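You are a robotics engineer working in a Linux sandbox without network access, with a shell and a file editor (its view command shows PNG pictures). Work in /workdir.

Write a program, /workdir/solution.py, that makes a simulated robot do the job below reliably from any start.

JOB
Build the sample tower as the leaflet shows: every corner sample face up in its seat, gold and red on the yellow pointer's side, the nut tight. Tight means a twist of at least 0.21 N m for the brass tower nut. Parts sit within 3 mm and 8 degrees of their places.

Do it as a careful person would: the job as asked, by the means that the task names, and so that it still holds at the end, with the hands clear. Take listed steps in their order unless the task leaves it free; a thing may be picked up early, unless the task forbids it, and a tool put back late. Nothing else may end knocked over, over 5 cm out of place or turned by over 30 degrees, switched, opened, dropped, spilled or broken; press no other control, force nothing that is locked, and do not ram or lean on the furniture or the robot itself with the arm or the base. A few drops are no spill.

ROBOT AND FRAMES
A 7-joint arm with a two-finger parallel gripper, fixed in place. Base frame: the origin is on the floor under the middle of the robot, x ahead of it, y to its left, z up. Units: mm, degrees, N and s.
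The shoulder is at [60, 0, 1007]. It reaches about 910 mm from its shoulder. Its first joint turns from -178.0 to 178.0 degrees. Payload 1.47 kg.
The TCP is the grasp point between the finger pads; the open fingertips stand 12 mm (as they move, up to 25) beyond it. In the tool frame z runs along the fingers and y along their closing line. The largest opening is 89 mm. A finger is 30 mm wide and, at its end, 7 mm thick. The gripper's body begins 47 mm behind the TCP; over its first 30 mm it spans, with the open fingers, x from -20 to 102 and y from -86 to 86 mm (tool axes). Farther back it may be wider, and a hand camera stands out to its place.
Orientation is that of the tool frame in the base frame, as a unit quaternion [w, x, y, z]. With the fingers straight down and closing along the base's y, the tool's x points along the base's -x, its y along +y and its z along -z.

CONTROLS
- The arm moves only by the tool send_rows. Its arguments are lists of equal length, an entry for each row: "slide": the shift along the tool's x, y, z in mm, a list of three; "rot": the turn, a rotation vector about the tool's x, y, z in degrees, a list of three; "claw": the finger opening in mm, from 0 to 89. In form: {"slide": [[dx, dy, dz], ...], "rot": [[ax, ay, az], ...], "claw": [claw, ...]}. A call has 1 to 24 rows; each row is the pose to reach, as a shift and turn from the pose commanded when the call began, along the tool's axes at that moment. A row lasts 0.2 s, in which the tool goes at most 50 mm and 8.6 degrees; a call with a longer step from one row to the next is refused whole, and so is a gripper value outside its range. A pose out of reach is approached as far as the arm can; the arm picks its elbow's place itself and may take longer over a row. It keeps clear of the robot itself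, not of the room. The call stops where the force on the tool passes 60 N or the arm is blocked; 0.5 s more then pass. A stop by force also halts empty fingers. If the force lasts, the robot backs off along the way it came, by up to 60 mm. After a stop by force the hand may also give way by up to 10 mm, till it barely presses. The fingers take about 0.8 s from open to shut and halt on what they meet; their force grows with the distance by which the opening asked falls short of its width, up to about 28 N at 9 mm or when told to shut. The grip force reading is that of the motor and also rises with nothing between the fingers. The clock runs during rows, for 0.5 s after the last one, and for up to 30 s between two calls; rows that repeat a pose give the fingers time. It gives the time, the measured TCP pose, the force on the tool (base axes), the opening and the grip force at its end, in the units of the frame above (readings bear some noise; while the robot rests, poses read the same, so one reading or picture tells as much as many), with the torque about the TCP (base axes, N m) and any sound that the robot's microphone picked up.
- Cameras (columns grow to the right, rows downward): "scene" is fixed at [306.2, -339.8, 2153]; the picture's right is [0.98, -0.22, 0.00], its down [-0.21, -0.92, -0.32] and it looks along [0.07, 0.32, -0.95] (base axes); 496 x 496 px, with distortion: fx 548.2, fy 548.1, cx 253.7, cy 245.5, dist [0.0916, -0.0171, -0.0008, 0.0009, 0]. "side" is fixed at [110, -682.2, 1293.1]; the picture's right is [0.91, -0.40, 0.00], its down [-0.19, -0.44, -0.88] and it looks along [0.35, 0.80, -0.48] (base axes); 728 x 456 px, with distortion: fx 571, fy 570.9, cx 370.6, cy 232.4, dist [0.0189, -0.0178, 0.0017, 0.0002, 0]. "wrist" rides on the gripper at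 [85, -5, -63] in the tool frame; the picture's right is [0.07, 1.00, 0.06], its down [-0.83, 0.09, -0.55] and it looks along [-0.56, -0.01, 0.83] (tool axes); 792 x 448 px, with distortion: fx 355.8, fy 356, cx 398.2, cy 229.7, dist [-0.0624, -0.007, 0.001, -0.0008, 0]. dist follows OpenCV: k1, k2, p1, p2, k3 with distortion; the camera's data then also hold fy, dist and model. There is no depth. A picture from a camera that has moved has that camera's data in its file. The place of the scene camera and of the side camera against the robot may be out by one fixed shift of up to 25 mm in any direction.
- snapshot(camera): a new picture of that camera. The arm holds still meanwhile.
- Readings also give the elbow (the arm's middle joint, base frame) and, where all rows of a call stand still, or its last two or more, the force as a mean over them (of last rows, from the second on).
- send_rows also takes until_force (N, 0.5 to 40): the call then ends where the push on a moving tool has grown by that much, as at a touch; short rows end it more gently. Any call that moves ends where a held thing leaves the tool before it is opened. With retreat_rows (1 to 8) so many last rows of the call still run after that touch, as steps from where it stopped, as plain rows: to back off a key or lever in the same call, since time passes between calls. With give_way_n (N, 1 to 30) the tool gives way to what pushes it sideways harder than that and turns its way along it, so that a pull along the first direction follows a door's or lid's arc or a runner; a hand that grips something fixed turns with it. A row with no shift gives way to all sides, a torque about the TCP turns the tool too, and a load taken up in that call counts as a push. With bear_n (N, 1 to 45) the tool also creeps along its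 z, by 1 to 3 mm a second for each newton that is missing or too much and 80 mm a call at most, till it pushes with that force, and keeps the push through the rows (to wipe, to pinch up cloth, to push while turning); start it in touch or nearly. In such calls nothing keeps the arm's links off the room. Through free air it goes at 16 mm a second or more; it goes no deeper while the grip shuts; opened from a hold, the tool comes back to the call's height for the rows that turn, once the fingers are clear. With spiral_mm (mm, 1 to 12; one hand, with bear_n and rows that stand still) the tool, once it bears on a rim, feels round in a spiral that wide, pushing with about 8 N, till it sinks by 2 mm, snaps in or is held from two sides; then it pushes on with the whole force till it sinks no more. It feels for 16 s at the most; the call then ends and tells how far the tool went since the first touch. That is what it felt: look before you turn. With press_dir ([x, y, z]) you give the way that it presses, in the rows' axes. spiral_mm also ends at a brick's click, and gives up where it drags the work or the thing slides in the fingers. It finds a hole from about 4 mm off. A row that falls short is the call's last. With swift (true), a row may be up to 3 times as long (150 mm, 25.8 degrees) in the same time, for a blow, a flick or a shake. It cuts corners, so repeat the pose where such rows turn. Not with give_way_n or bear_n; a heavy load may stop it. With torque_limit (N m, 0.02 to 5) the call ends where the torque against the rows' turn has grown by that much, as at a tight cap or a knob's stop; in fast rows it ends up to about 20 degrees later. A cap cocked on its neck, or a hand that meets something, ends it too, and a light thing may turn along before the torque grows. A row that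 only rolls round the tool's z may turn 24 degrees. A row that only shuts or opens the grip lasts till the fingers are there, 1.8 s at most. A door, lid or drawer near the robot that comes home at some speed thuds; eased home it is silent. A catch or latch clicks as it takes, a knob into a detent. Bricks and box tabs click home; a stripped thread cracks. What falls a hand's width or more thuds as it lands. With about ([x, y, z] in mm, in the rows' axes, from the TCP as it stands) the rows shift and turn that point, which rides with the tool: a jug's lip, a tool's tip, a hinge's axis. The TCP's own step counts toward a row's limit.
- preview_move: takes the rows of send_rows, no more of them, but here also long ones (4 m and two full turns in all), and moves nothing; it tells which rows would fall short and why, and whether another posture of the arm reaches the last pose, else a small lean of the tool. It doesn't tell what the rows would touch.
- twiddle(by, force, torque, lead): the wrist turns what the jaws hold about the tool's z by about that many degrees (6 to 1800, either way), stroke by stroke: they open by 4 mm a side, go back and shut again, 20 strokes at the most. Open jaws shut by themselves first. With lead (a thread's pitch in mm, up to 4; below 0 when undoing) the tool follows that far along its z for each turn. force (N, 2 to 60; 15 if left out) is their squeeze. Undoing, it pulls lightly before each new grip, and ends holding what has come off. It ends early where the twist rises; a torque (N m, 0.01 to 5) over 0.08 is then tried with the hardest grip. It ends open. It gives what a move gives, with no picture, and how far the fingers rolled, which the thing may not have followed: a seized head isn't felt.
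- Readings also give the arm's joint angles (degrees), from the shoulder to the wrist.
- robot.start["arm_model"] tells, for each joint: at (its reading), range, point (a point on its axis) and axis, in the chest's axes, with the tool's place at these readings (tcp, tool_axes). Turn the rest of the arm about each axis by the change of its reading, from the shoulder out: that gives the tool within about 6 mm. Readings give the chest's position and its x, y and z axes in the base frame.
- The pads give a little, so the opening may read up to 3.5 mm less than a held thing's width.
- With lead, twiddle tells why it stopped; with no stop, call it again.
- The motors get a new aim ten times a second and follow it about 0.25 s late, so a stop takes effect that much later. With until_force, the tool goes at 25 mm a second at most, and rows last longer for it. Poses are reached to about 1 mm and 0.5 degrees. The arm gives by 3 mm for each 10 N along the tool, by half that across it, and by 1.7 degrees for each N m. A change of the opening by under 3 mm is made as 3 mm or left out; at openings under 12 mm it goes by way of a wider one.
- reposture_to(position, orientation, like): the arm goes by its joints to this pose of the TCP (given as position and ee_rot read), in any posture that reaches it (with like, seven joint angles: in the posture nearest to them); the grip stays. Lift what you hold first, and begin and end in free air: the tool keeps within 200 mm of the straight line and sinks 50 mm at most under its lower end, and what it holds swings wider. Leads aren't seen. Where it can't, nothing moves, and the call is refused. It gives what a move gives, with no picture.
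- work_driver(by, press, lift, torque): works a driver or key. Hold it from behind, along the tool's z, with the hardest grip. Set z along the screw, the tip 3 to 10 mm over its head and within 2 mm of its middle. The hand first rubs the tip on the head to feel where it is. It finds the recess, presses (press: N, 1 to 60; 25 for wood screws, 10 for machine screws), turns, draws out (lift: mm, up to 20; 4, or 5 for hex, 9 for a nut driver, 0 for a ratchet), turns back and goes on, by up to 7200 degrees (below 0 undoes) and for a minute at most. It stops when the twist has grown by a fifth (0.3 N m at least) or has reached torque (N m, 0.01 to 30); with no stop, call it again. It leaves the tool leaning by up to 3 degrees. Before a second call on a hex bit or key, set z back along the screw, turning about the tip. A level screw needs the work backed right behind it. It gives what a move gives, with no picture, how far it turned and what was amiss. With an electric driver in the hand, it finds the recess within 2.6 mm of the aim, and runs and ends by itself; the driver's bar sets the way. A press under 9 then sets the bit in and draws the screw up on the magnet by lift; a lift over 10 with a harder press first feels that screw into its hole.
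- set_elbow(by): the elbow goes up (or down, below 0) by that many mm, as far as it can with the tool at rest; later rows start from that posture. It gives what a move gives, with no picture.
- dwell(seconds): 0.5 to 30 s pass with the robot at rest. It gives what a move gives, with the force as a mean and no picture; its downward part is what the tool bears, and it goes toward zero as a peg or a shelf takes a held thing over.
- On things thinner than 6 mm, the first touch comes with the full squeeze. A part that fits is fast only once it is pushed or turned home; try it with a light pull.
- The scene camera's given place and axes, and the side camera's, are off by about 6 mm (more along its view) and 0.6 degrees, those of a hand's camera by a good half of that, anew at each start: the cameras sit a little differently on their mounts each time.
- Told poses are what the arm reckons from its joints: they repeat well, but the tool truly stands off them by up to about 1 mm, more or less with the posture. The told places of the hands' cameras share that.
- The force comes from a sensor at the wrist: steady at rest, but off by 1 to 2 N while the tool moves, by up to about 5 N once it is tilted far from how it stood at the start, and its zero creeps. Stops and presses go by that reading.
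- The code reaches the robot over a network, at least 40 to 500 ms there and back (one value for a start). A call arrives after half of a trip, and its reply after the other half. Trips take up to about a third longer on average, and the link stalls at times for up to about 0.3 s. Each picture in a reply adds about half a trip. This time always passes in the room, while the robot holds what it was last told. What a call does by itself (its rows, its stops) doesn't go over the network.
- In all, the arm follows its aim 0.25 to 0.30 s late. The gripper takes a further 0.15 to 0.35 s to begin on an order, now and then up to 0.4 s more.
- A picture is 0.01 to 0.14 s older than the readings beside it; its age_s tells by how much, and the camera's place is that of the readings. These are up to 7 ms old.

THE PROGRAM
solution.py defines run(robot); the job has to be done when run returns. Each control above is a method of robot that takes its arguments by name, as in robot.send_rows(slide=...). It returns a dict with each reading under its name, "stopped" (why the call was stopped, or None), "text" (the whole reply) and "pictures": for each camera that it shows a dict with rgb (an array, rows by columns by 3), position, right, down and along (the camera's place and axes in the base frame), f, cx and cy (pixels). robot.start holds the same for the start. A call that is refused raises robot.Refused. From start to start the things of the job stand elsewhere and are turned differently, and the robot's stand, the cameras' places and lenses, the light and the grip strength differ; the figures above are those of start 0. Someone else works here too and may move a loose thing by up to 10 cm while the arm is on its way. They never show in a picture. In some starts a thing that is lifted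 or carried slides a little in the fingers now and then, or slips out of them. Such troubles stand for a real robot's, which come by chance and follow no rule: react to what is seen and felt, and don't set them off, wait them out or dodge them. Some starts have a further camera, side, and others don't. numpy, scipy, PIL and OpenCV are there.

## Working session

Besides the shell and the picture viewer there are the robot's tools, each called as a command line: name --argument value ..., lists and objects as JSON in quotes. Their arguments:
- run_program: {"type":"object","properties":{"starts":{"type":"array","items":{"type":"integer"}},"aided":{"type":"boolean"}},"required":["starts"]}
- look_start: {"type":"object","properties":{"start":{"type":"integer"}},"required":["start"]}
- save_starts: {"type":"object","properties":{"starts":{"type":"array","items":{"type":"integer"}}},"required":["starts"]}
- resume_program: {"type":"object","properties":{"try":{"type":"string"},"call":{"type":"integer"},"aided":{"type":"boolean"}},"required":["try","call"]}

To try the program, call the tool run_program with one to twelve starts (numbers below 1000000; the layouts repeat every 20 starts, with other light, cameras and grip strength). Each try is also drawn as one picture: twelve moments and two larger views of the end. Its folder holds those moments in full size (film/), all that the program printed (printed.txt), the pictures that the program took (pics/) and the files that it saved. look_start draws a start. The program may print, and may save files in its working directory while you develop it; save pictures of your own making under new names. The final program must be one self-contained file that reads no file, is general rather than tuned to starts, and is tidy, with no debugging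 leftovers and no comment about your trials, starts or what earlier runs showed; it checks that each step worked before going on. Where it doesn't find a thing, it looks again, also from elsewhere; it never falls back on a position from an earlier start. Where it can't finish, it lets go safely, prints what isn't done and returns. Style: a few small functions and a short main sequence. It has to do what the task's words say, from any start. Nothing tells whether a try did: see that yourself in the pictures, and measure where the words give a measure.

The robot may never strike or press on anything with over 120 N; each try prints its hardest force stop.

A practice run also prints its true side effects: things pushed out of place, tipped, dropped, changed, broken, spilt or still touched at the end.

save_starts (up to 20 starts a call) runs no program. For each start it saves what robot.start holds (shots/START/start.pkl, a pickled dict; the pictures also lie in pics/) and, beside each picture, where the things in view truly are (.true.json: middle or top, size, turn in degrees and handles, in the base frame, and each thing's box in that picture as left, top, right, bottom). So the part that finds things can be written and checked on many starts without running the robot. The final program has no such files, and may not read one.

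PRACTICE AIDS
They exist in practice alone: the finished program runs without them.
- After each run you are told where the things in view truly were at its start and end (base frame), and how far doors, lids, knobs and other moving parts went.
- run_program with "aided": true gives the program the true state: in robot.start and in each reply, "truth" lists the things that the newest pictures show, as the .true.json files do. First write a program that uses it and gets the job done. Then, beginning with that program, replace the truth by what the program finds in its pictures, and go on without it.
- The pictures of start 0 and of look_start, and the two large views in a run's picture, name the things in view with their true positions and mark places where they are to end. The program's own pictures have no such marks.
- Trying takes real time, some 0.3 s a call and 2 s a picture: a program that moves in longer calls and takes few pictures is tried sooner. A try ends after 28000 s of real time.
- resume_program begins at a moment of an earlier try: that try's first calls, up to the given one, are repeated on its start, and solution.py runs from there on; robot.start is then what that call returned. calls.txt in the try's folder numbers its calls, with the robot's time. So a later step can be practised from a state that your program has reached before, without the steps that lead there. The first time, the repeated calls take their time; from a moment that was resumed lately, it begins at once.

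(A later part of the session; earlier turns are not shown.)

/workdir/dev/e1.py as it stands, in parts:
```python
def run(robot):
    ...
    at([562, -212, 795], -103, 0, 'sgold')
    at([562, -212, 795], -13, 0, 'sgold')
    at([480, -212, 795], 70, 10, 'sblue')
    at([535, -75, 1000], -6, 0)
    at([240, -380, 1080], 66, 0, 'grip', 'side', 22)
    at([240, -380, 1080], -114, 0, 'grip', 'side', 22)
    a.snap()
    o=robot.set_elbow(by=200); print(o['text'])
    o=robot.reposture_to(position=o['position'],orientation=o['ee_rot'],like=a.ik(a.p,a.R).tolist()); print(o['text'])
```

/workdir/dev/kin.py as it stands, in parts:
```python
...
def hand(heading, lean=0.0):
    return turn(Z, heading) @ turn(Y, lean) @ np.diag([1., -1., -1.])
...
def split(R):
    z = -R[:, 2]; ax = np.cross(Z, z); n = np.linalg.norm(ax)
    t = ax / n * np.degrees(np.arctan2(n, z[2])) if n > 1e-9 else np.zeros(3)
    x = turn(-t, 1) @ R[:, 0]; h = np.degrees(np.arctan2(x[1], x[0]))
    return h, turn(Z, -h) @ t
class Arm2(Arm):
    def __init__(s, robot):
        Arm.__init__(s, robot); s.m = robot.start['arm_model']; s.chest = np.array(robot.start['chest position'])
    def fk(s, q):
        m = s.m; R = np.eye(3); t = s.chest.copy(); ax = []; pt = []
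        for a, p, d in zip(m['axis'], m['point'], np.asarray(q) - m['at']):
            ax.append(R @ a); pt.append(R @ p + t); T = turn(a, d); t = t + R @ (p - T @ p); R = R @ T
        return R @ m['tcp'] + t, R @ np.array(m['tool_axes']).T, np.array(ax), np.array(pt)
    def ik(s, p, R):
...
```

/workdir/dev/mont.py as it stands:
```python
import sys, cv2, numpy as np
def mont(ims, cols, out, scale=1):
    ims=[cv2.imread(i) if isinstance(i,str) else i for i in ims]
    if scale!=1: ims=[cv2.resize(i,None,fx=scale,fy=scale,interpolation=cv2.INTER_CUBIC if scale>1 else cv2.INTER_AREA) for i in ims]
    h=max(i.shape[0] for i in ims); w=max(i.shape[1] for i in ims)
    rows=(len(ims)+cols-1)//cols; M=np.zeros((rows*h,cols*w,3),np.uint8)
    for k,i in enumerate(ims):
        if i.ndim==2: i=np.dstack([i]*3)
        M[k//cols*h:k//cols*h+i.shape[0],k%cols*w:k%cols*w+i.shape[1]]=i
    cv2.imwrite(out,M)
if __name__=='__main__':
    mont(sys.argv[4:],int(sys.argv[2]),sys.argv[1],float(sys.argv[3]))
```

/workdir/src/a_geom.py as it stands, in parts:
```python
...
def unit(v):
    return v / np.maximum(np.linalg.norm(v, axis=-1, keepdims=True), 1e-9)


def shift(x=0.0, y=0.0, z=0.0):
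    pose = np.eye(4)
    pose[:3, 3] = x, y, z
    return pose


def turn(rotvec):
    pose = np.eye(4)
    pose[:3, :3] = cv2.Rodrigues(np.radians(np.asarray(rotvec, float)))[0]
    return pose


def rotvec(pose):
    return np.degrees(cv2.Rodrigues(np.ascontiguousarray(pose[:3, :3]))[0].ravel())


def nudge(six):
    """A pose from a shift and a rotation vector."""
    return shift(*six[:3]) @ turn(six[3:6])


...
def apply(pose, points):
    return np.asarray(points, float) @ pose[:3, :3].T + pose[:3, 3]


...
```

View /workdir/v/a.png

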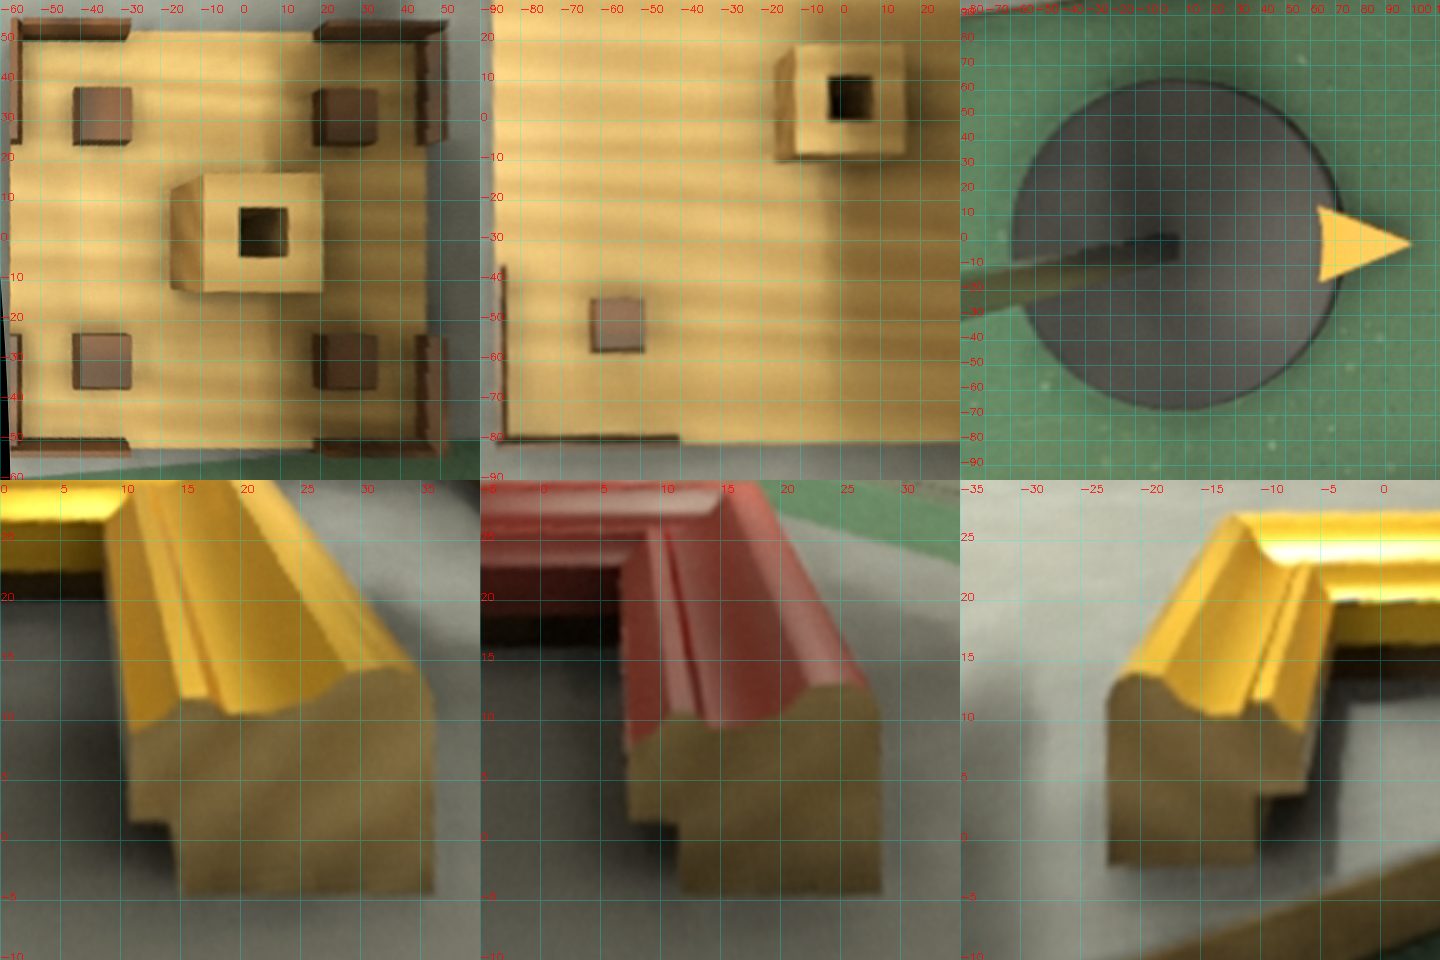

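```bash
cd /workdir; cat > src/b_shape.py <<'E'
# ---------------------------------------------------------------- shapes

def prism(outline, low, high, hole=False):
    """A loft (rings, hole) that stands on a counter-clockwise outline."""
    return [np.c_[outline, np.full(len(outline), z)] for z in (low, high)], hole


def rectangle(x0, x1, y0, y1):
    return np.array([(x0, y0), (x1, y0), (x1, y1), (x0, y1)], float)


def square(half):
    return rectangle(-half, half, -half, half)


def circle(radius, count=36):
    angles = np.arange(count) * 2 * np.pi / count
    return radius * np.c_[np.cos(angles), np.sin(angles)]


def loft_edges(rings, hole):
    """The edges of a loft as (start, end, normal of one face, normal of the other)."""
    ahead = [np.roll(ring, -1, 0) for ring in rings]
    sides = [unit(np.cross(ahead[k] - rings[k], rings[k + 1] - rings[k])) for k in range(len(rings) - 1)]
    last = unit(rings[-1] - rings[-2])
    if hole:
        return [(rings[-1], ahead[-1], last, -last)]
    edges = [(rings[0], ahead[0], sides[0], unit(rings[0] - rings[1])), (rings[-1], ahead[-1], sides[-1], last)]
    return edges + [(rings[k], rings[k + 1], side, np.roll(side, 1, 0)) for k, side in enumerate(sides)]


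class Shape:
    """A polyhedral model made of lofts, with points spread along its edges."""

    def __init__(self, lofts, spacing=2.0):
        self.faces = []
        for rings, hole in lofts:
            if not hole:
                self.faces += [rings[0], rings[-1]]
                for a, b in zip(rings, rings[1:]):
                    self.faces += list(np.stack([a, np.roll(a, -1, 0), np.roll(b, -1, 0), b], 1))
        self.corners = np.vstack(self.faces)
        quads = np.array([face for face in self.faces if len(face) == 4])
        self.quad_normals = unit(np.cross(quads[:, 2] - quads[:, 0], quads[:, 3] - quads[:, 1]))
        self.quad_levels = (self.quad_normals * quads[:, 0]).sum(1)
        self.quads = quads
        edges = np.concatenate([np.stack(e, 1) for loft in lofts for e in loft_edges(*loft)])
        counts = np.maximum(1, np.linalg.norm(edges[:, 1] - edges[:, 0], axis=1) // spacing).astype(int)
        self.share = np.concatenate([(np.arange(n) + 1.0) / (n + 1) for n in counts])
        self.counts = counts
        edges = np.repeat(edges, counts, 0)
        self.points = edges[:, 0] + self.share[:, None] * (edges[:, 1] - edges[:, 0])
        self.tangents = unit(edges[:, 1] - edges[:, 0])
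        self.normals = edges[:, 2:]

    def hides(self, eye, points):
        """Which points lie behind this shape, seen from the eye."""
        rays = points - eye
        spokes = self.quads - eye
        sides = rays @ np.cross(spokes, np.roll(spokes, -1, 1)).reshape(-1, 3).T > 0
        within = sides.reshape(len(rays), -1, 4).sum(2) % 4 == 0
        eye_side = np.sign(self.quad_normals @ eye - self.quad_levels)
        return (within & ((points @ self.quad_normals.T - self.quad_levels) * eye_side < -0.1)).any(1)

    def outline(self, eye):
        """Indices of the edge points that show from the eye, and which of them are mere creases."""
        front = (self.normals * (eye - self.points)[:, None]).sum(2) > 0
        crease = front.all(1) & ((self.normals[:, 0] * self.normals[:, 1]).sum(1) < 0.3)
        shown = np.flatnonzero(crease | (front[:, 0] != front[:, 1]))
        shown = shown[~self.hides(eye, self.points[shown])]
        return shown, crease[shown]


E
cat > src/d_view.py <<'E'
# ---------------------------------------------------------------- pictures

def fingertip(opening):
    """How far the fingertips stand beyond the TCP."""
    return np.sqrt(55.0 ** 2 - (opening / 2 - 9.0) ** 2) - 29.9


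def finger_boxes(opening):
    """The fingers and their links as (low corner, high corner) in the tool frame."""
    tip, pad = fingertip(opening), opening / 2
    one = [((-16, pad, tip - 22), (16, pad + 8, tip)), ((-16, pad, tip - 38), (16, pad + 13, tip - 22)),
           ((-17, pad, tip - 50), (17, pad + 24, tip - 38)), ((-17, min(pad, 12), -47), (17, pad + 34, tip - 50))]
    return one + [((a[0], -b[1], a[2]), (b[0], -a[1], b[2])) for a, b in one]


class View:
    """A picture of the wrist camera, with the hand's pose and opening."""

    def __init__(self, picture, hand, opening, mount_error):
        self.rgb = np.asarray(picture["rgb"], np.float32)
        self.focal = np.array([picture["f"], picture.get("fy", picture["f"])])
        self.centre = np.array([picture["cx"], picture["cy"]])
        self.dist = np.asarray(picture.get("dist", np.zeros(5)), float)
        u, _, vt = np.linalg.svd(np.array([picture[k] for k in ("right", "down", "along")], float).T)
        self.told = shift(*picture["position"])
        self.told[:3, :3] = u @ vt
        self.hand, self.opening, self.mount_error = hand, opening, mount_error

    @property
    def pose(self):
        return self.told @ nudge(self.mount_error)

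    def lens(self, points):
        """Pixels of points that are given in the camera's frame."""
        depth = np.maximum(points[..., 2], np.hypot(points[..., 0], points[..., 1]) / 1.7)
        x, y = points[..., 0] / depth, points[..., 1] / depth
        k1, k2, p1, p2, k3 = self.dist
        r2 = x * x + y * y
        gain = 1 + r2 * (k1 + r2 * (k2 + r2 * k3))
        bent = [x * gain + 2 * p1 * x * y + p2 * (r2 + 2 * x * x), y * gain + p1 * (r2 + 2 * y * y) + 2 * p2 * x * y]
        return np.stack(bent, -1) * self.focal + self.centre

    def pixels(self, points):
        return self.lens(apply(inv(self.pose), points))

    def read(self, pixels):
        grid = pixels.astype(np.float32).reshape(len(pixels), -1, 2)
        colours = cv2.remap(self.rgb, grid, None, cv2.INTER_CUBIC, borderMode=cv2.BORDER_REPLICATE)
        return np.clip(colours, 0, 255).reshape(pixels.shape[:-1] + (3,))

    def shows(self, points):
        """Which points are in the picture and not behind the hand."""
        local = apply(inv(self.pose), points)
        pixels = self.lens(local)
        shown = np.hypot(local[..., 0], local[..., 1]) < 1.6 * local[..., 2]
        shown &= ((pixels > 3) & (pixels < np.array(self.rgb.shape[1::-1]) - 4)).all(-1)
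        eye = apply(inv(self.hand), self.pose[:3, 3])
        slopes = 1 / (apply(inv(self.hand), points) - eye + 1e-9)
        for low, high in finger_boxes(self.opening) + [((-30, -52, -150), (30, 52, -45))]:
            a, b = (np.array(low) - (1, 0.7, 1) - eye) * slopes, (np.array(high) + (1, 0.7, 1) - eye) * slopes
            shown &= np.minimum(a, b).max(-1).clip(0) > np.maximum(a, b).min(-1).clip(None, 1)
        return shown


# ---------------------------------------------------------------- fitting shapes to the edges in pictures

class Edges:
    """A shape's outline in one view, with the picture's edge strength across it."""
    STEP = 0.5

    def __init__(self, view, shape, in_camera, reach, screens):
        shown, crease = shape.outline(inv(in_camera)[:3, 3])
        points = shape.points[shown]
        pixels = view.lens(apply(in_camera, points))
        along = view.lens(apply(in_camera, points + shape.tangents[shown])) - pixels
        length, along = np.linalg.norm(along, axis=1), unit(along)
        across = along[:, ::-1] * (1, -1)
        world = apply(view.pose @ in_camera, points)
        keep = view.shows(world)
        for screen, pose in screens:
            keep &= ~screen.hides(apply(inv(pose), view.pose[:3, 3]), apply(inv(pose), world))
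        self.shown = keep.mean()
        weights = np.minimum(length, 1.5) * np.where(crease, 0.4, 1.0)
        a, b = cKDTree(pixels).query_pairs(4.5, output_type="ndarray").T
        gap = np.abs(((pixels[a] - pixels[b]) * across[a]).sum(1))
        twin = (gap > 0.6) & (gap < 3.5) & (np.abs((along[a] * along[b]).sum(1)) > 0.98)
        crowded = np.unique(np.r_[a[twin], b[twin]])
        weights[crowded] *= np.where(crease[crowded], 0.02, 0.3)
        self.view, self.points, self.pixels = view, points[keep], pixels[keep]
        self.across, self.weights = across[keep], weights[keep]
        self.offsets = np.arange(-reach, reach + 0.1, self.STEP)
        self.strength = self.measure(along[keep]) if keep.any() else np.zeros((0, len(self.offsets)))

    def measure(self, along):
        steps = np.arange(self.offsets[0] - 2, self.offsets[-1] + 2.1, self.STEP)
        line = self.pixels[:, None] + steps[:, None] * self.across[:, None]
        colours = sum(self.view.read(line + k * along[:, None]) for k in (-1.2, 0, 1.2)) / 3
        slope = ndimage.gaussian_filter1d(colours, 1.2, 1, order=1) / self.STEP
        level = ndimage.uniform_filter1d(colours.mean(2), 25, 1) + 40
        return (np.linalg.norm(slope, axis=2) / level)[:, 4:-4]

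    def moved(self, in_camera):
        """How far each point moves across its edge, in pixels, if the shape stands so."""
        return ((self.view.lens(apply(in_camera, self.points)) - self.pixels) * self.across).sum(1)


def best_draw(strength, slopes, weights, reach):
    """Searches the parameters at random, ever more narrowly, for the most edge under the outline."""
    random = np.random.default_rng(0)
    merit = strength / (strength + 0.06)
    size = slopes.shape[1]
    draws, spread = random.normal(size=(1500, size)), 1.0
    for blur in (2.5, 1.8, 1.2, 0.8, 0.5):
        table = ndimage.gaussian_filter1d(merit, blur / Edges.STEP, 1)
        table -= 0.5 * ndimage.gaussian_filter1d(merit, 3 * blur / Edges.STEP, 1)
        table[:, [0, -1]] = table.mean()
        columns = np.clip((draws @ slopes.T + reach) / Edges.STEP + 0.5, 0, merit.shape[1] - 1).astype(int)
        scores = table[np.arange(len(table)), columns] @ weights / weights.sum() - 0.001 * (draws ** 2).sum(1)
        best = draws[np.argsort(-scores)[:20]]
        spread *= 0.5
        steps = best[random.integers(20, size=600)] - best[random.integers(20, size=600)]
        draws = np.r_[best, np.repeat(best, 30, 0) + 0.5 * steps + 0.4 * spread * random.normal(size=(600, size))]
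    return best[0]


def nearest_peaks(strength, offsets):
    """For each point the offset and strength of the likeliest edge near it."""
    left, middle, right = strength[:, :-2], strength[:, 1:-1], strength[:, 2:]
    merit = ((middle > left) & (middle >= right)) * middle * np.exp(-(offsets[1:-1] / 1.6) ** 2)
    at = np.arange(len(merit)), merit.argmax(1)
    fine = 0.5 * (right[at] - left[at]) / np.maximum(2 * middle[at] - left[at] - right[at], 1e-9)
    return offsets[1:-1][at[1]] + np.clip(fine, -1, 1) * Edges.STEP, middle[at] * (merit[at] > 0)


def fit(pairs, place, size, search=True, screens=(), start=None):
    """Finds the parameters x that lay the shapes' outlines on the pictures' edges.

    pairs lists (view, shape), place(x) gives each pair's pose in its camera, and x is expected to be
    of order one. Returns x and the share of the outlines that lies on an edge.
    """
    x = np.zeros(size) if start is None else np.array(start, float)
    for reach in (20, 3, 3, 2.5) if search else (3, 3, 2.5):
        edges = [Edges(view, shape, pose, reach, screens) for (view, shape), pose in zip(pairs, place(x))]
        weights = np.concatenate([e.weights for e in edges])
        if weights.sum() < 5:
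            return x, 0.0
        strength = np.vstack([e.strength for e in edges])
        slopes = np.array([np.concatenate([e.moved(pose) for e, pose in zip(edges, place(x + 0.01 * step))])
                           for step in np.eye(size)]).T / 0.01
        if reach > 3:
            some = slice(None, None, 1 + len(weights) // 500)
            x = x + best_draw(strength[some], slopes[some], weights[some], reach)
            continue
        found, peak = nearest_peaks(strength, edges[0].offsets)
        clear = weights * peak ** 2 / (peak ** 2 + 0.03 ** 2)
        change = np.zeros(size)
        for width in (1.5, 1.0, 0.7, 0.7):
            trust = clear / (1 + ((found - slopes @ change) / width) ** 2) ** 2
            change = np.linalg.solve((slopes.T * trust) @ slopes + np.eye(size), slopes.T @ (trust * found) - x)
        x = x + change
    return x, clear[np.abs(found - slopes @ change) < 0.9].sum() / weights.sum()


E
cat > dev/dims.py <<'E'
import pickle, sys, time
sys.path.insert(0,'dev')
from mont import mont
for f in ('a_geom','b_shape','d_view'): exec(open(f'src/{f}.py').read())
from scipy.spatial.transform import Rotation as Rot
s0=pickle.load(open('shots/0/start.pkl','rb'))
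H0=shift(*s0['position']); H0[:3,:3]=np.array(s0['arm_model']['tool_axes']).T
err=np.zeros(6)
MOUNT=inv(H0)@View(s0['pictures']['wrist'],H0,89,err).told
def V(run,i):
    p=LOG[run][i][1]['pictures']['wrist']; v=View(p,None,89,err); v.hand=v.told@inv(MOUNT); return v
LOG={r:pickle.load(open(f'runs/00{r}_start0/log.pkl','rb')) for r in (3,5,6)}
def tier_lofts(half,fence,block,plate=4.5,hub=12.3,top=22.7,hole=5.0,ft=2.3,fh=4.0,bw=13.5,bh=4.0):
    L=[prism(square(half),0,plate),prism(square(hub),plate,top),prism(square(hole),0,top,True)]
    i=half-ft; e=half-fence
    for k in range(4):
        Rk=turn(Z*90*k)[:2,:2].T
        L+=[prism(np.array([(half,e),(half,half),(e,half),(e,i),(i,i),(i,e)])@Rk,plate,plate+fh),prism(rectangle(block-bw,block,block-bw,block)@Rk,plate,plate+bh)]
    return L
def draw(view,items,S=3,crop=True,pad=15):
    im=cv2.resize(view.rgb[:,:,::-1].astype(np.uint8),None,fx=S,fy=S,interpolation=cv2.INTER_CUBIC); A=[]
    for shape,M in items:
        e=Edges(view,shape,M,3,())
        for p,w in zip(e.pixels,e.weights):
            if w>0.05: cv2.circle(im,tuple(np.round(((p+.5)*S-.5)*16).astype(int)),16,(255,255,0) if w>.5 else (255,0,255),-1,cv2.LINE_AA,4)
        A.append(e.pixels)
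    A=np.vstack(A)
    if crop and len(A):
        a=np.maximum(A.min(0)-pad,0).astype(int)*S; b=(A.max(0)+pad).astype(int)*S; im=im[a[1]:b[1],a[0]:b[0]]
    return im
def sq(im,n=480):
    f=n/max(im.shape[:2]); return cv2.resize(im,None,fx=f,fy=f,interpolation=cv2.INTER_AREA)
def dimfit(obs, lofts_of, pose_of, x, sig, cal=None, iters=8):
    """obs: (view,key); lofts_of(x,key); pose_of(x,key) world; cal: slice of x for mount error"""
    x0=x.copy()
    def M(x,v,k): return inv(v.told@nudge(x[cal] if cal else err))@pose_of(x,k)
    def pts(x,k,sh):
        e=np.repeat(np.concatenate([np.stack(e,1) for l in lofts_of(x,k) for e in loft_edges(*l)]),sh.counts,0); return e[:,0]+sh.share[:,None]*(e[:,1]-e[:,0])
    for it in range(iters):
        if cal: err[:]=x[cal]
        sh={k:Shape(lofts_of(x,k),1.5) for k in set(k for v,k in obs)}
        dP={k:[pts(x+0.01*d*sig,k,sh[k]) for d in np.eye(len(x))] for k in sh}
        J=[];r=[];w=[]
        for v,k in obs:
            e=Edges(v,sh[k],M(x,v,k),5,()); idx=cKDTree(sh[k].points).query(e.points)[1]
            f,pk=nearest_peaks(e.strength,e.offsets/(2 if it<3 else 1)); f*=(2 if it<3 else 1); r.append(f); w.append(e.weights*pk**2/(pk**2+.03**2))
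            J.append(np.array([((v.lens(apply(M(x+0.01*d*sig,v,k),P[idx]))-e.pixels)*e.across).sum(1) for d,P in zip(np.eye(len(x)),dP[k])]).T/.01)
        n=[len(a) for a in r]; J=np.vstack(J); r=np.concatenate(r); w=np.concatenate(w); c=np.zeros(len(x))
        for wd in ((4,3,2) if it<3 else (1.5,1,.7,.7)):
            t=w/(1+((r-J@c)/wd)**2)**2; c=np.linalg.solve((J.T*t)@J+np.eye(len(x)),J.T@(t*r)-(x-x0)/sig)
        x=x+c*sig
    res=np.abs(r-J@c); print('support',[round(float(a[b<.9].sum()/a.sum()),2) for a,b in zip(np.split(w,np.cumsum(n)[:-1]),np.split(res,np.cumsum(n)[:-1]))],'med',np.median(res[w>.5]))
    if cal: err[:]=x[cal]
    return x
if __name__=='__main__':
    np.set_printoptions(precision=2,suppress=True,linewidth=160)
    err[:]=[0,0,6.5,0,0,0]
    T={0:shift(432,577,752.6)@turn(Z*7),1:shift(276,345,752.6)@turn(Z*20),2:shift(449,380,752.6)@turn(Z*8)}
    D={0:(81.5,45,58.5),1:(66.5,36,47.5),2:(52,27.5,37)}
    obs=[(V(3,7),0),(V(3,8),0),(V(3,7),2),(V(3,8),2),(V(3,9),2),(V(3,10),1),(V(3,10),2),(V(3,12),2),(V(3,13),2),(V(5,6),2),(V(5,7),2),(V(5,8),2),(V(5,4),2),(V(5,4),0),(V(5,9),1),(V(5,11),1),(V(5,13),1),(V(6,3),1),(V(6,5),0)]
    sg=np.array([4,4,4,0.01,0.01,2])
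    for v,k in obs:
        t=time.time(); sh=Shape(tier_lofts(*D[k]),2.5)
        x,s=fit([(v,sh)],lambda x:[inv(v.pose)@T[k]@nudge(x*sg)],6)
        print(k,x*sg,inv(v.pose)[:3,:3]@T[k][:3,:3]@(x*sg)[:3],round(s,2),round(time.time()-t,2))
E
python3 dev/dims.py
```

```text
0 [-3.5   1.26 -0.28  0.    0.    0.34] [ 1.57 -3.34 -0.58] 0.8 0.07
0 [-2.83  2.18 -1.25  0.    0.    0.56] [ 2.43 -2.85 -0.54] 0.72 0.06
2 [-1.77  0.72 -0.58 -0.    0.   -0.02] [ 0.86 -1.8   0.13] 0.71 0.05
2 [-1.29  1.41 -1.36 -0.    0.   -0.06] [ 1.55 -1.72  0.39] 0.59 0.04
2 [-1.65  1.3  -1.17  0.    0.   -0.02] [ 1.45 -1.93  0.03] 0.66 0.05
1 [-0.35  0.48 -1.51  0.   -0.    0.72] [ 0.67 -0.93  1.15] 0.63 0.06
2 [ 0.1   0.62 -1.21 -0.    0.    0.14] [ 0.51 -0.29  1.22] 0.62 0.04
2 [-2.73  2.32 -2.09  0.    0.   -0.06] [ 2.23 -3.5   0.06] 0.7 0.05
2 [-3.53  1.95 -1.32  0.    0.   -0.12] [ 1.73 -3.34 -1.96] 0.76 0.05
2 [-1.91  0.11 -1.81  0.    0.   -0.09] [ 0.35 -2.58  0.45] 0.54 0.05
2 [-1.01  0.34 -1.09 -0.   -0.   -0.43] [ 0.47 -1.42 -0.3 ] 0.49 0.04
2 [-1.86  0.63 -1.83  0.    0.   -0.08] [ 0.83 -1.99  1.6 ] 0.56 0.04
2 [-1.   -0.99 -2.63  0.   -0.   -0.19] [ 0.92 -2.74  0.72] 0.73 0.05
0 [-1.99 -1.82 -2.83 -0.   -0.    0.35] [ 1.61 -3.56 -0.03] 0.87 0.06
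1 [-1.26  0.01 -1.52 -0.    0.    0.84] [-0.17 -1.88  0.58] 0.81 0.05
1 [-1.51  0.03 -1.58  0.    0.    0.8 ] [-0.23 -2.12  0.47] 0.81 0.05
1 [-1.97 -0.17  2.05  0.   -0.    0.6 ] [ 0.93 -0.19 -2.68] 0.86 0.03
1 [ 0.44  1.94 -1.19 -0.   -0.   -0.2 ] [-0.04 -2.32 -0.1 ] 0.63 0.04
0 [ 0.14  0.83 -1.51 -0.    0.    0.28] [ 0.96 -1.19  0.81] 0.67 0.06
```

```bash
cd /workdir; cat > dev/dims2.py <<'E'
exec(open('dev/dims.py').read().split("if __name__")[0])
np.set_printoptions(precision=2,suppress=True,linewidth=160)
obs=[(V(3,7),0),(V(3,8),0),(V(3,7),2),(V(3,8),2),(V(3,9),2),(V(3,10),1),(V(3,10),2),(V(3,12),2),(V(3,13),2),(V(5,6),2),(V(5,7),2),(V(5,8),2),(V(5,4),2),(V(5,4),0),(V(5,9),1),(V(5,11),1),(V(5,13),1),(V(6,3),1),(V(6,5),0)]
x=np.r_[-0.3,1,6.5,-.4,-.3,0, 752.6, 432,577,7.3,276,345,20.6,449,380,8, 81.5,45,58.5,66.5,36,47.5,52,27.5,37, 4.5,12.3,22.7,5,2.3,4,13.5,4]
sig=np.r_[3,3,3,.5,.5,.5, 3, [2]*9,[2]*9,[1]*8]
x=dimfit(obs,lambda x,k:tier_lofts(*x[16+3*k:19+3*k],*x[25:]),lambda x,k:shift(*x[7+3*k:9+3*k],x[6])@turn(Z*x[9+3*k]),x,sig,slice(0,6))
print('cal',x[:6],'z',x[6],'\npose',x[7:16],'\nhalf,fence,block',x[16:25],'\nplate,hub,top,hole,ft,fh,bw,bh',x[25:])
np.save('dev/cal0.npy',x)
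ims=[sq(draw(v,[(Shape(tier_lofts(*x[16+3*k:19+3*k],*x[25:])),inv(v.pose)@shift(*x[7+3*k:9+3*k],x[6])@turn(Z*x[9+3*k]))]),600) for v,k in (obs[1],obs[9],obs[10])]
mont(ims,3,'v/a.png')
E
time python3 dev/dims2.py
```

```text
support [0.91, 0.52, 0.84, 0.34, 0.7, 0.66, 0.89, 0.86, 0.81, 0.42, 0.77, 0.9, 0.81, 0.67, 0.82, 0.86, 0.83, 0.82, 0.61] med 0.51693475958013
cal [ 0.28  1.32  6.38 -0.23 -0.2   0.22] z 752.5699708250991 
pose [430.6  577.82   7.23 275.55 346.05  20.21 448.51 380.46   7.67] 
half,fence,block [81.51 44.73 58.15 66.42 36.57 46.91 51.9  28.42 36.35] 
plate,hub,top,hole,ft,fh,bw,bh [ 5.51 12.29 22.39  5.03  2.64  3.41 13.16  3.55]
real	0m3.300s
user	0m6.235s
sys	0m0.128s
```

View /workdir/v/a.png

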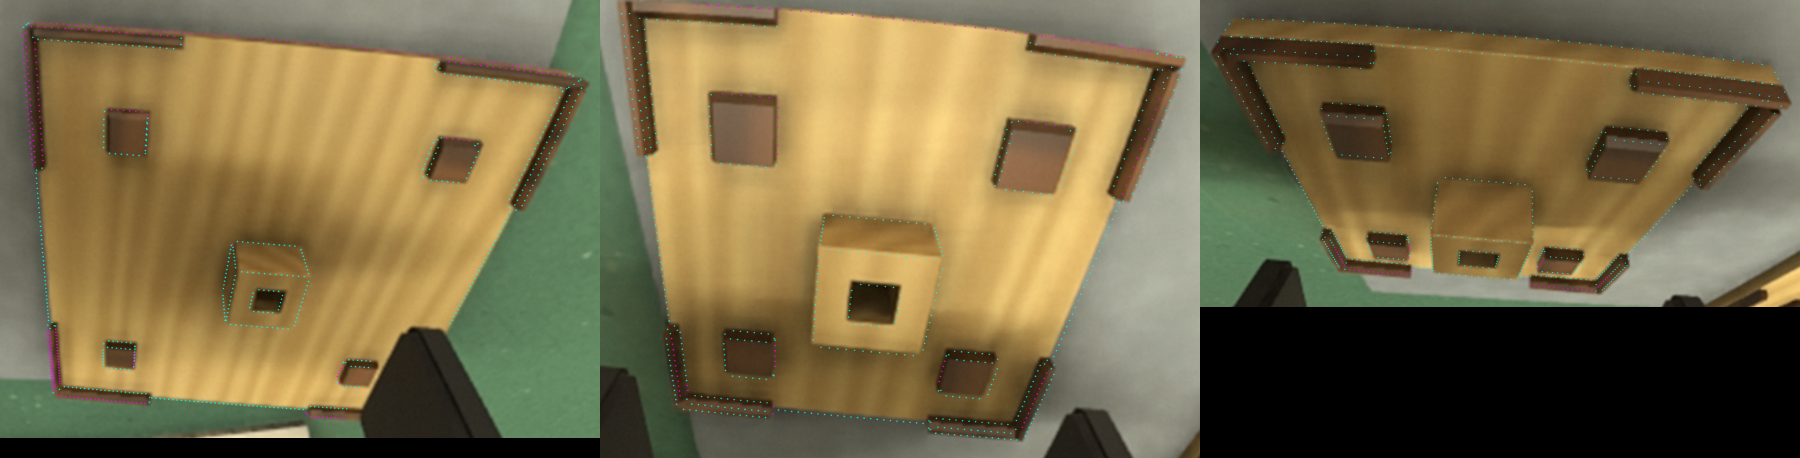

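```bash
cd /workdir; cat > dev/dims2.py <<'E'
exec(open('dev/dims.py').read().split("if __name__")[0])
np.set_printoptions(precision=2,suppress=True,linewidth=160)
def tier_lofts(half,fence,block,plate,hub,top,hole,ft,fh,bw,bh,ftop,btap,btap2,fo):
    L=[prism(square(half),0,plate),prism(square(hub),plate,top),prism(square(hole),0,top,True)]
    e=half-fence
    F=lambda i,o,z:np.c_[np.array([(o,e),(o,o),(e,o),(e,i),(i,i),(i,e)]),[z]*6]
    B=lambda a,b,z:np.c_[rectangle(a,b,a,b),[z]*4]
    for k in range(4):
        Rk=turn(Z*90*k)
        L+=[([apply(Rk,F(half-ft,half+fo,plate)),apply(Rk,F(half-ftop,half+fo,plate+fh))],False),([apply(Rk,B(block-bw,block,plate)),apply(Rk,B(block-bw+btap2,block-btap,plate+bh))],False)]
    return L
obs=[(V(3,7),0),(V(3,8),0),(V(3,7),2),(V(3,8),2),(V(3,9),2),(V(3,10),1),(V(5,6),2),(V(5,7),2),(V(5,8),2),(V(5,9),1),(V(5,11),1),(V(5,13),1),(V(6,3),1),(V(6,5),0)]
c=np.load('dev/cal0.npy'); err[:]=c[:6]
x=np.r_[c[16:], 2.3,0,0,0]; n=len(x)
P=[]
for v,k in obs:
    T=shift(*c[7+3*k:9+3*k],c[6])@turn(Z*c[9+3*k]); u,s=fit([(v,Shape(tier_lofts(*x[3*k:3+3*k],*x[9:n])))],lambda u:[inv(v.pose)@T@nudge(u)],6); P.append(T@nudge(u))
obs=[(v,(k,i)) for i,(v,k) in enumerate(obs)]
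sig=np.r_[.01,1,1,.01,1,1,.01,1,1,[1]*(n-9),[1]*6*len(obs)]; x=np.r_[x,[0]*6*len(obs)]
LF=lambda x,k:tier_lofts(*x[3*k[0]:3+3*k[0]],*x[9:n]); PO=lambda x,k:P[k[1]]@nudge(x[n+6*k[1]:][:6])
x=dimfit(obs,LF,PO,x,sig)
print('half,fence,block',x[:9],'\nplate,hub,top,hole,ft,fh,bw,bh,ftop,btap,btap2,fo',x[9:n])
for v,k in obs: print(k,PO(x,k)[:3,3],rotvec(PO(x,k)))
ims=[draw(v,[(Shape(LF(x,k)),inv(v.pose)@PO(x,k))],5)[:600,:800] for v,k in (obs[6],obs[7])]
mont(ims,2,'v/a.png')
E
time python3 dev/dims2.py
```

```text
support [0.91, 0.92, 0.85, 0.94, 0.91, 0.86, 0.79, 0.88, 0.84, 0.87, 0.86, 0.91, 0.9, 0.86] med 0.21925685087260602
half,fence,block [81.51 44.4  58.59 66.42 36.55 47.2  51.9  28.37 36.59] 
plate,hub,top,hole,ft,fh,bw,bh,ftop,btap,btap2,fo [ 5.75 12.28 22.69  5.04  2.56  2.97 13.25  4.58  2.72  1.2  -0.13  0.14]
(0, 0) [430.72 577.85 752.28] [-0.11  0.07  7.23]
(0, 1) [430.51 578.83 751.85] [-0.09  0.06  7.25]
(2, 2) [448.52 380.32 752.1 ] [-0.15 -0.12  7.82]
(2, 3) [448.13 381.43 751.88] [-0.05  0.04  7.72]
(2, 4) [448.58 380.9  752.2 ] [-0.12  0.11  7.69]
(1, 5) [275.79 346.13 751.67] [-0.1  -0.03 20.39]
(2, 6) [448.52 380.1  751.26] [-0.19  0.03  7.57]
(2, 7) [448.77 380.5  752.22] [-0.09  0.02  7.56]
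(2, 8) [448.63 380.28 752.56] [-0.22  0.17  7.69]
(1, 9) [276.02 345.55 751.57] [-0.11 -0.07 20.44]
(1, 10) [275.79 345.39 751.38] [-0.14 -0.15 20.43]
(1, 11) [275.28 345.73 752.59] [-0.53 -0.02 20.21]
(1, 12) [275.75 346.36 752.12] [ 0.5   0.21 20.51]
(0, 13) [431.89 577.07 752.28] [0.   0.08 6.96]
real	0m13.723s
user	0m17.632s
sys	0m0.228s
```

View /workdir/v/a.png

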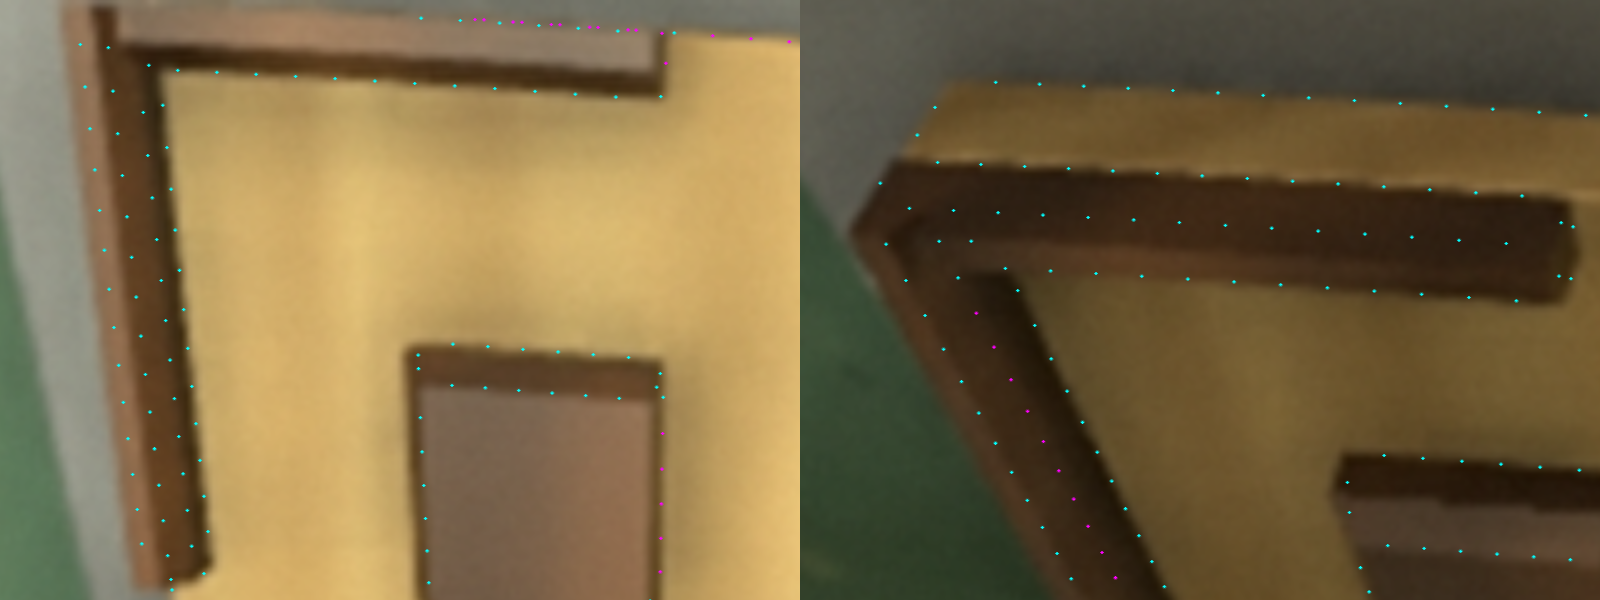

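```bash
cd /workdir; python3 - <<'E'
s=open('dev/dims2.py').read()
a=s.index('def tier_lofts'); b=s.index('obs=[')
s=s[:a]+'''def tier_lofts(half,fence,block,plate,hub,top,hole,ft,fh,bw,bh,fh2,btap,btap2,fo):
    L=[prism(square(half),0,plate),prism(square(hub),plate,top),prism(square(hole),0,top,True)]
    e=half-fence
    F=lambda i,o,z,z2:np.c_[np.array([(o,e),(o,o),(e,o),(e,i),(i,i),(i,e)]),[z2]*3+[z]*3]
    B=lambda a,b,z:np.c_[rectangle(a,b,a,b),[z]*4]
    for k in range(4):
        Rk=turn(Z*90*k)
        L+=[([apply(Rk,F(half-ft,half+fo,plate,plate)),apply(Rk,F(half-ft,half+fo,plate+fh,plate+fh2))],False),([apply(Rk,B(block-bw,block,plate)),apply(Rk,B(block-bw+btap2,block-btap,plate+bh))],False)]
    return L
'''+s[b:]
s=s.replace("x=np.r_[c[16:], 2.3,0,0,0]","x=np.r_[81.51,44.4,58.59,66.42,36.55,47.2,51.9,28.37,36.59,5.75,12.28,22.69,5.04,2.56,2.97,13.25,4.58, 5.5,0,0,0]")
s=s[:s.index('for v,k in obs: print')]+'''
ims=[draw(v,[(Shape(LF(x,k)),inv(v.pose)@PO(x,k))],4)[:600,-800:] for v,k in (obs[6],obs[7])]
mont([(255*(i/255.)**.7).astype(np.uint8) for i in ims],2,'v/a.png')
'''
open('dev/dims2.py','w').write(s)
E
python3 dev/dims2.py
```

```text
support [0.89, 0.96, 0.9, 0.96, 0.93, 0.94, 0.89, 0.92, 0.84, 0.9, 0.9, 0.95, 0.9, 0.92] med 0.2124552589342495
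half,fence,block [81.51 44.38 58.7  66.42 36.54 47.3  51.9  28.38 36.67] 
plate,hub,top,hole,ft,fh,bw,bh,ftop,btap,btap2,fo [ 5.88 12.3  22.75  5.05  2.64  2.84 13.35  4.52  4.58  1.25 -0.08  0.2 ]
```

View /workdir/v/a.png

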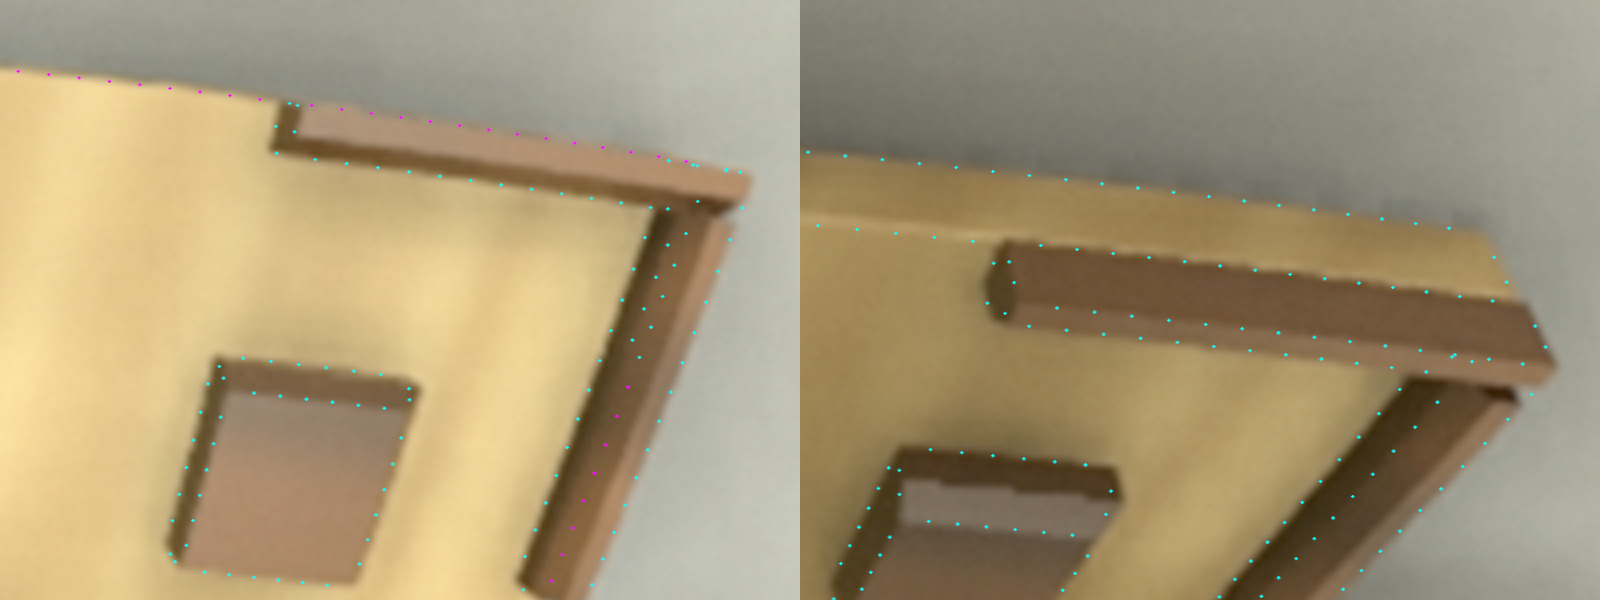

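```bash
cd /workdir; python3 - <<'E'
s=open('src/b_shape.py').read()
s=s.replace('''def rectangle(''','''def mitre(profile, corner, length):
    """An L-shaped loft: its outer corner at (corner, corner), its profile as (way in from outside, height)."""
    side, z = corner - np.array(profile)[:, 0], np.array(profile)[:, 1]
    end = np.full(len(z), corner - length)
    return [np.c_[side, end, z], np.c_[side, side, z], np.c_[end, side, z]], False


def rectangle(''')
open('src/b_shape.py','w').write(s)
s=open('dev/dims2.py').read()
a=s.index('def tier_lofts'); b=s.index('obs=[')
s=s[:a]+'''def tier_lofts(half,fence,block,plate,hub,top,hole,ft,fh,bw,bh,bh0,btap,u1,z1,u2,z2):
    L=[prism(square(half),0,plate),prism(square(hub),plate,top),prism(square(hole),0,top,True)]
    B=lambda a,b,z:np.c_[rectangle(a,b,a,b),[z]*4]
    F=mitre([(0,plate),(ft,plate),(ft,plate+fh),(u1,plate+z1),(u2,plate+z2)],half,fence)[0]
    for k in range(4):
        Rk=turn(Z*90*k)
        L+=[([apply(Rk,f) for f in F],False),([apply(Rk,B(block-bw,block,plate)),apply(Rk,B(block-bw,block,plate+bh0)),apply(Rk,B(block-bw,block-btap,plate+bh))],False)]
    return L
'''+s[b:]
s=s.replace("2.97,13.25,4.58, 5.5,0,0,0]","2.4,13.25,4.58, 2.5,1.4,1,5,-1,3.8]")
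open('dev/dims2.py','w').write(s)
E
python3 dev/dims2.py
cat > dev/dims3.py <<'E'
exec(open('dev/dims.py').read().split("if __name__")[0])
np.set_printoptions(precision=2,suppress=True,linewidth=160)
c=np.load('dev/cal0.npy'); err[:]=c[:6]
ims=[]
def go(name,views,T,lofts,x,sg,ps=(3,3,1,.01,.01,4),show=(0,)):
    x=np.array(x,float); n=len(x); ps=np.array(ps); sh=Shape(lofts(*x))
    Ts=T if isinstance(T,list) else [T]*len(views)
    P=[]
    for T in Ts:
        vs=[v for v,t in zip(views,Ts) if t is T]
        u,s=fit([(v,sh) for v in vs],lambda u:[inv(v.pose)@T@nudge(u*ps) for v in vs],6); P.append(T@nudge(u*ps))
    obs=[(v,i) for i,v in enumerate(views)]
    sig=np.r_[sg,[.15,.15,.15,.02,.02,.2]*len(obs),1,1,.3]; x=np.r_[x,[0]*(6*len(obs)+3)]
    LF=lambda x,k:lofts(*x[:n]); PO=lambda x,k:P[k]@shift(*x[-3:])@nudge(x[n+6*k:][:6])
    x=dimfit(obs,LF,PO,x,sig); print(name,x[:n],PO(x,0)[:3,3],rotvec(PO(x,0)))
    for i in show: ims.append(sq(draw(views[i],[(Shape(LF(x,i)),inv(views[i].pose)@PO(x,i))],4),400))
def smp(L,w,h,rw,rh,lip,bu,bz,u1,u2,oz,cu,cz):
    return [mitre([(0,0),(w-rw,0),(w-rw,rh),(w,rh),(w,lip*h),(w*bu,h*bz),(w*cu,h*cz),(w*u1,h*.975),(w*u2,h),(0,h*oz)],L/2,L)]
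ex=[3.8,5.4,.72,.83,.89,.27,.1,.86,.5,.84]; es=[1,1,1,1,1]+[.05]*6+[.001]*2
S=lambda x,y,a:shift(x,y,752.6)@turn(Z*(a+180))
go('large',[V(6,6),V(6,7),V(6,8),V(3,14),V(3,17),V(3,12)],S(446,13,-21),smp,[69,23,17]+ex,es,show=(1,3))
go('medium',[V(6,10),V(6,11),V(3,14),V(3,15),V(3,17)],S(406,-124,-28),smp,[55,19,16]+ex,es,show=(0,3))
go('small',[V(6,12),V(6,13),V(6,14),V(3,16)],S(562,-212,-103),smp,[42,15,15]+ex,es,show=(1,))
from base import tri,Cam
v=V(6,4); 
def onp(v,uv,z):
    d=np.r_[(np.array(uv)-v.centre)/v.focal,1]; d=v.pose[:3,:3]@d; return v.pose[:3,3]+d*(z-v.pose[2,3])/d[2]
hp=onp(v,(220+208/1.6,110+(767-512)/1.6),752.6+28); npos=onp(v,(220+346/1.6,110+(915-512)/1.6),752.6+14); print(hp,npos)
go('header',[V(6,0),V(6,1),V(6,4),V(6,5),V(3,11)],shift(*hp[:2],752.4)@turn(Z*90),lambda a,b,h,o:[prism(rectangle(-a,a,-b,b),0,h),prism(square(o),0,h,True)],[33,10,28,5],[2,2,2,1],show=(0,2))
go('nut',[V(6,2),V(6,3),V(6,4),V(3,10),V(3,11)],shift(*npos[:2],752.4),lambda r,h0,r2,h:[([np.c_[circle(a),[z]*36] for a,z in ((r,0),(r,h0),(r2,h))],False)],[14,12,13,14],[2,2,2,2],show=(0,1))
go('sleeve',[V(6,2),V(6,3),V(3,10),V(3,11)],shift(247,457,752.4),lambda r,h,o:[prism(circle(r),0,h),prism(circle(o),0,h,True)],[12.4,22.7,7],[2,2,2],show=(1,3))
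def foot(r,h,rod,top,sr,st,p0,p1,pw,ph):
    return [prism(circle(r,72),0,h),prism(square(rod),h,top),prism(circle(sr,16),top,st),prism(np.array([(p0,-pw),(p1,0),(p0,pw)]),0,ph)]
go('foot',[V(3,12),V(3,13),V(3,9),V(5,0),V(5,1),V(5,2),V(5,3),V(5,4),V(3,17)],shift(438,200,744)@turn(Z*187),foot,[67,11,4.6,179,3.6,190,60,95,15,14],[1,2,1,2,1,2,2,2,2,2],show=(0,2,4,7))
mont(ims,5,'v/a.png')
E
time python3 dev/dims3.py
```

```text
support [0.88, 0.97, 0.91, 0.98, 0.96, 0.94, 0.96, 0.94, 0.89, 0.92, 0.91, 0.99, 0.94, 0.95] med 0.20236801342863275
half,fence,block [81.51 44.35 58.51 66.42 36.51 47.13 51.9  28.39 36.53] 
plate,hub,top,hole,ft,fh,bw,bh,ftop,btap,btap2,fo [ 5.66 12.28 22.58  5.05  2.62  3.09 13.25  4.61  2.54  1.25  1.9   4.1  -0.15  4.62]
support [0.68, 0.93, 0.92, 0.89, 0.84, 0.79] med 0.28188910047849525
large [68.34 22.35 16.87  3.34  5.27  0.77  0.83  0.86  0.26  0.11  0.92  0.5   0.84] [446.27  13.12 752.98] [ -0.    -0.   158.76]
support [0.89, 0.84, 0.98, 0.97, 0.81] med 0.22729117168308643
medium [55.21 19.14 15.34  3.92  5.6   0.72  0.82  0.88  0.29  0.03  0.89  0.5   0.84] [ 407.18 -124.21  752.2 ] [  0.    -0.   151.44]
support [0.95, 0.81, 0.73, 0.86] med 0.2770698282434015
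small [41.61 15.1  15.04  3.78  5.44  0.65  0.81  0.83  0.25  0.13  0.88  0.5   0.84] [ 561.99 -211.75  753.71] [-0.   -0.   77.29]
[238.29 576.62 780.6 ] [277.87 509.52 766.6 ]
support [0.85, 0.91, 0.97, 0.93, 0.95] med 0.2860473607597603
header [33.99 10.32 26.46  4.96] [236.85 574.35 753.03] [ 0.   -0.   85.44]
support [0.9, 0.77, 0.83, 0.93, 0.7] med 0.41792932502187086
nut [14.86 12.8  13.83 14.41] [278.06 504.5  753.18] [0.   0.   0.67]
support [0.91, 0.97, 0.99, 0.82] med 0.3036955186577939
sleeve [12.22 22.8   6.94] [246.68 456.68 752.27] [0.   0.   0.09]
support [0.85, 0.84, 0.86, 0.87, 0.88, 0.95, 0.96, 0.85, 0.77] med 0.2641304283587777
foot [ 66.49  10.14   4.77 179.54   3.36 189.82  58.95  95.51  14.74  12.31] [451.5  202.66 742.43] [   0.     -0.04 -172.86]
real	0m9.222s
user	0m16.680s
sys	0m0.104s
```

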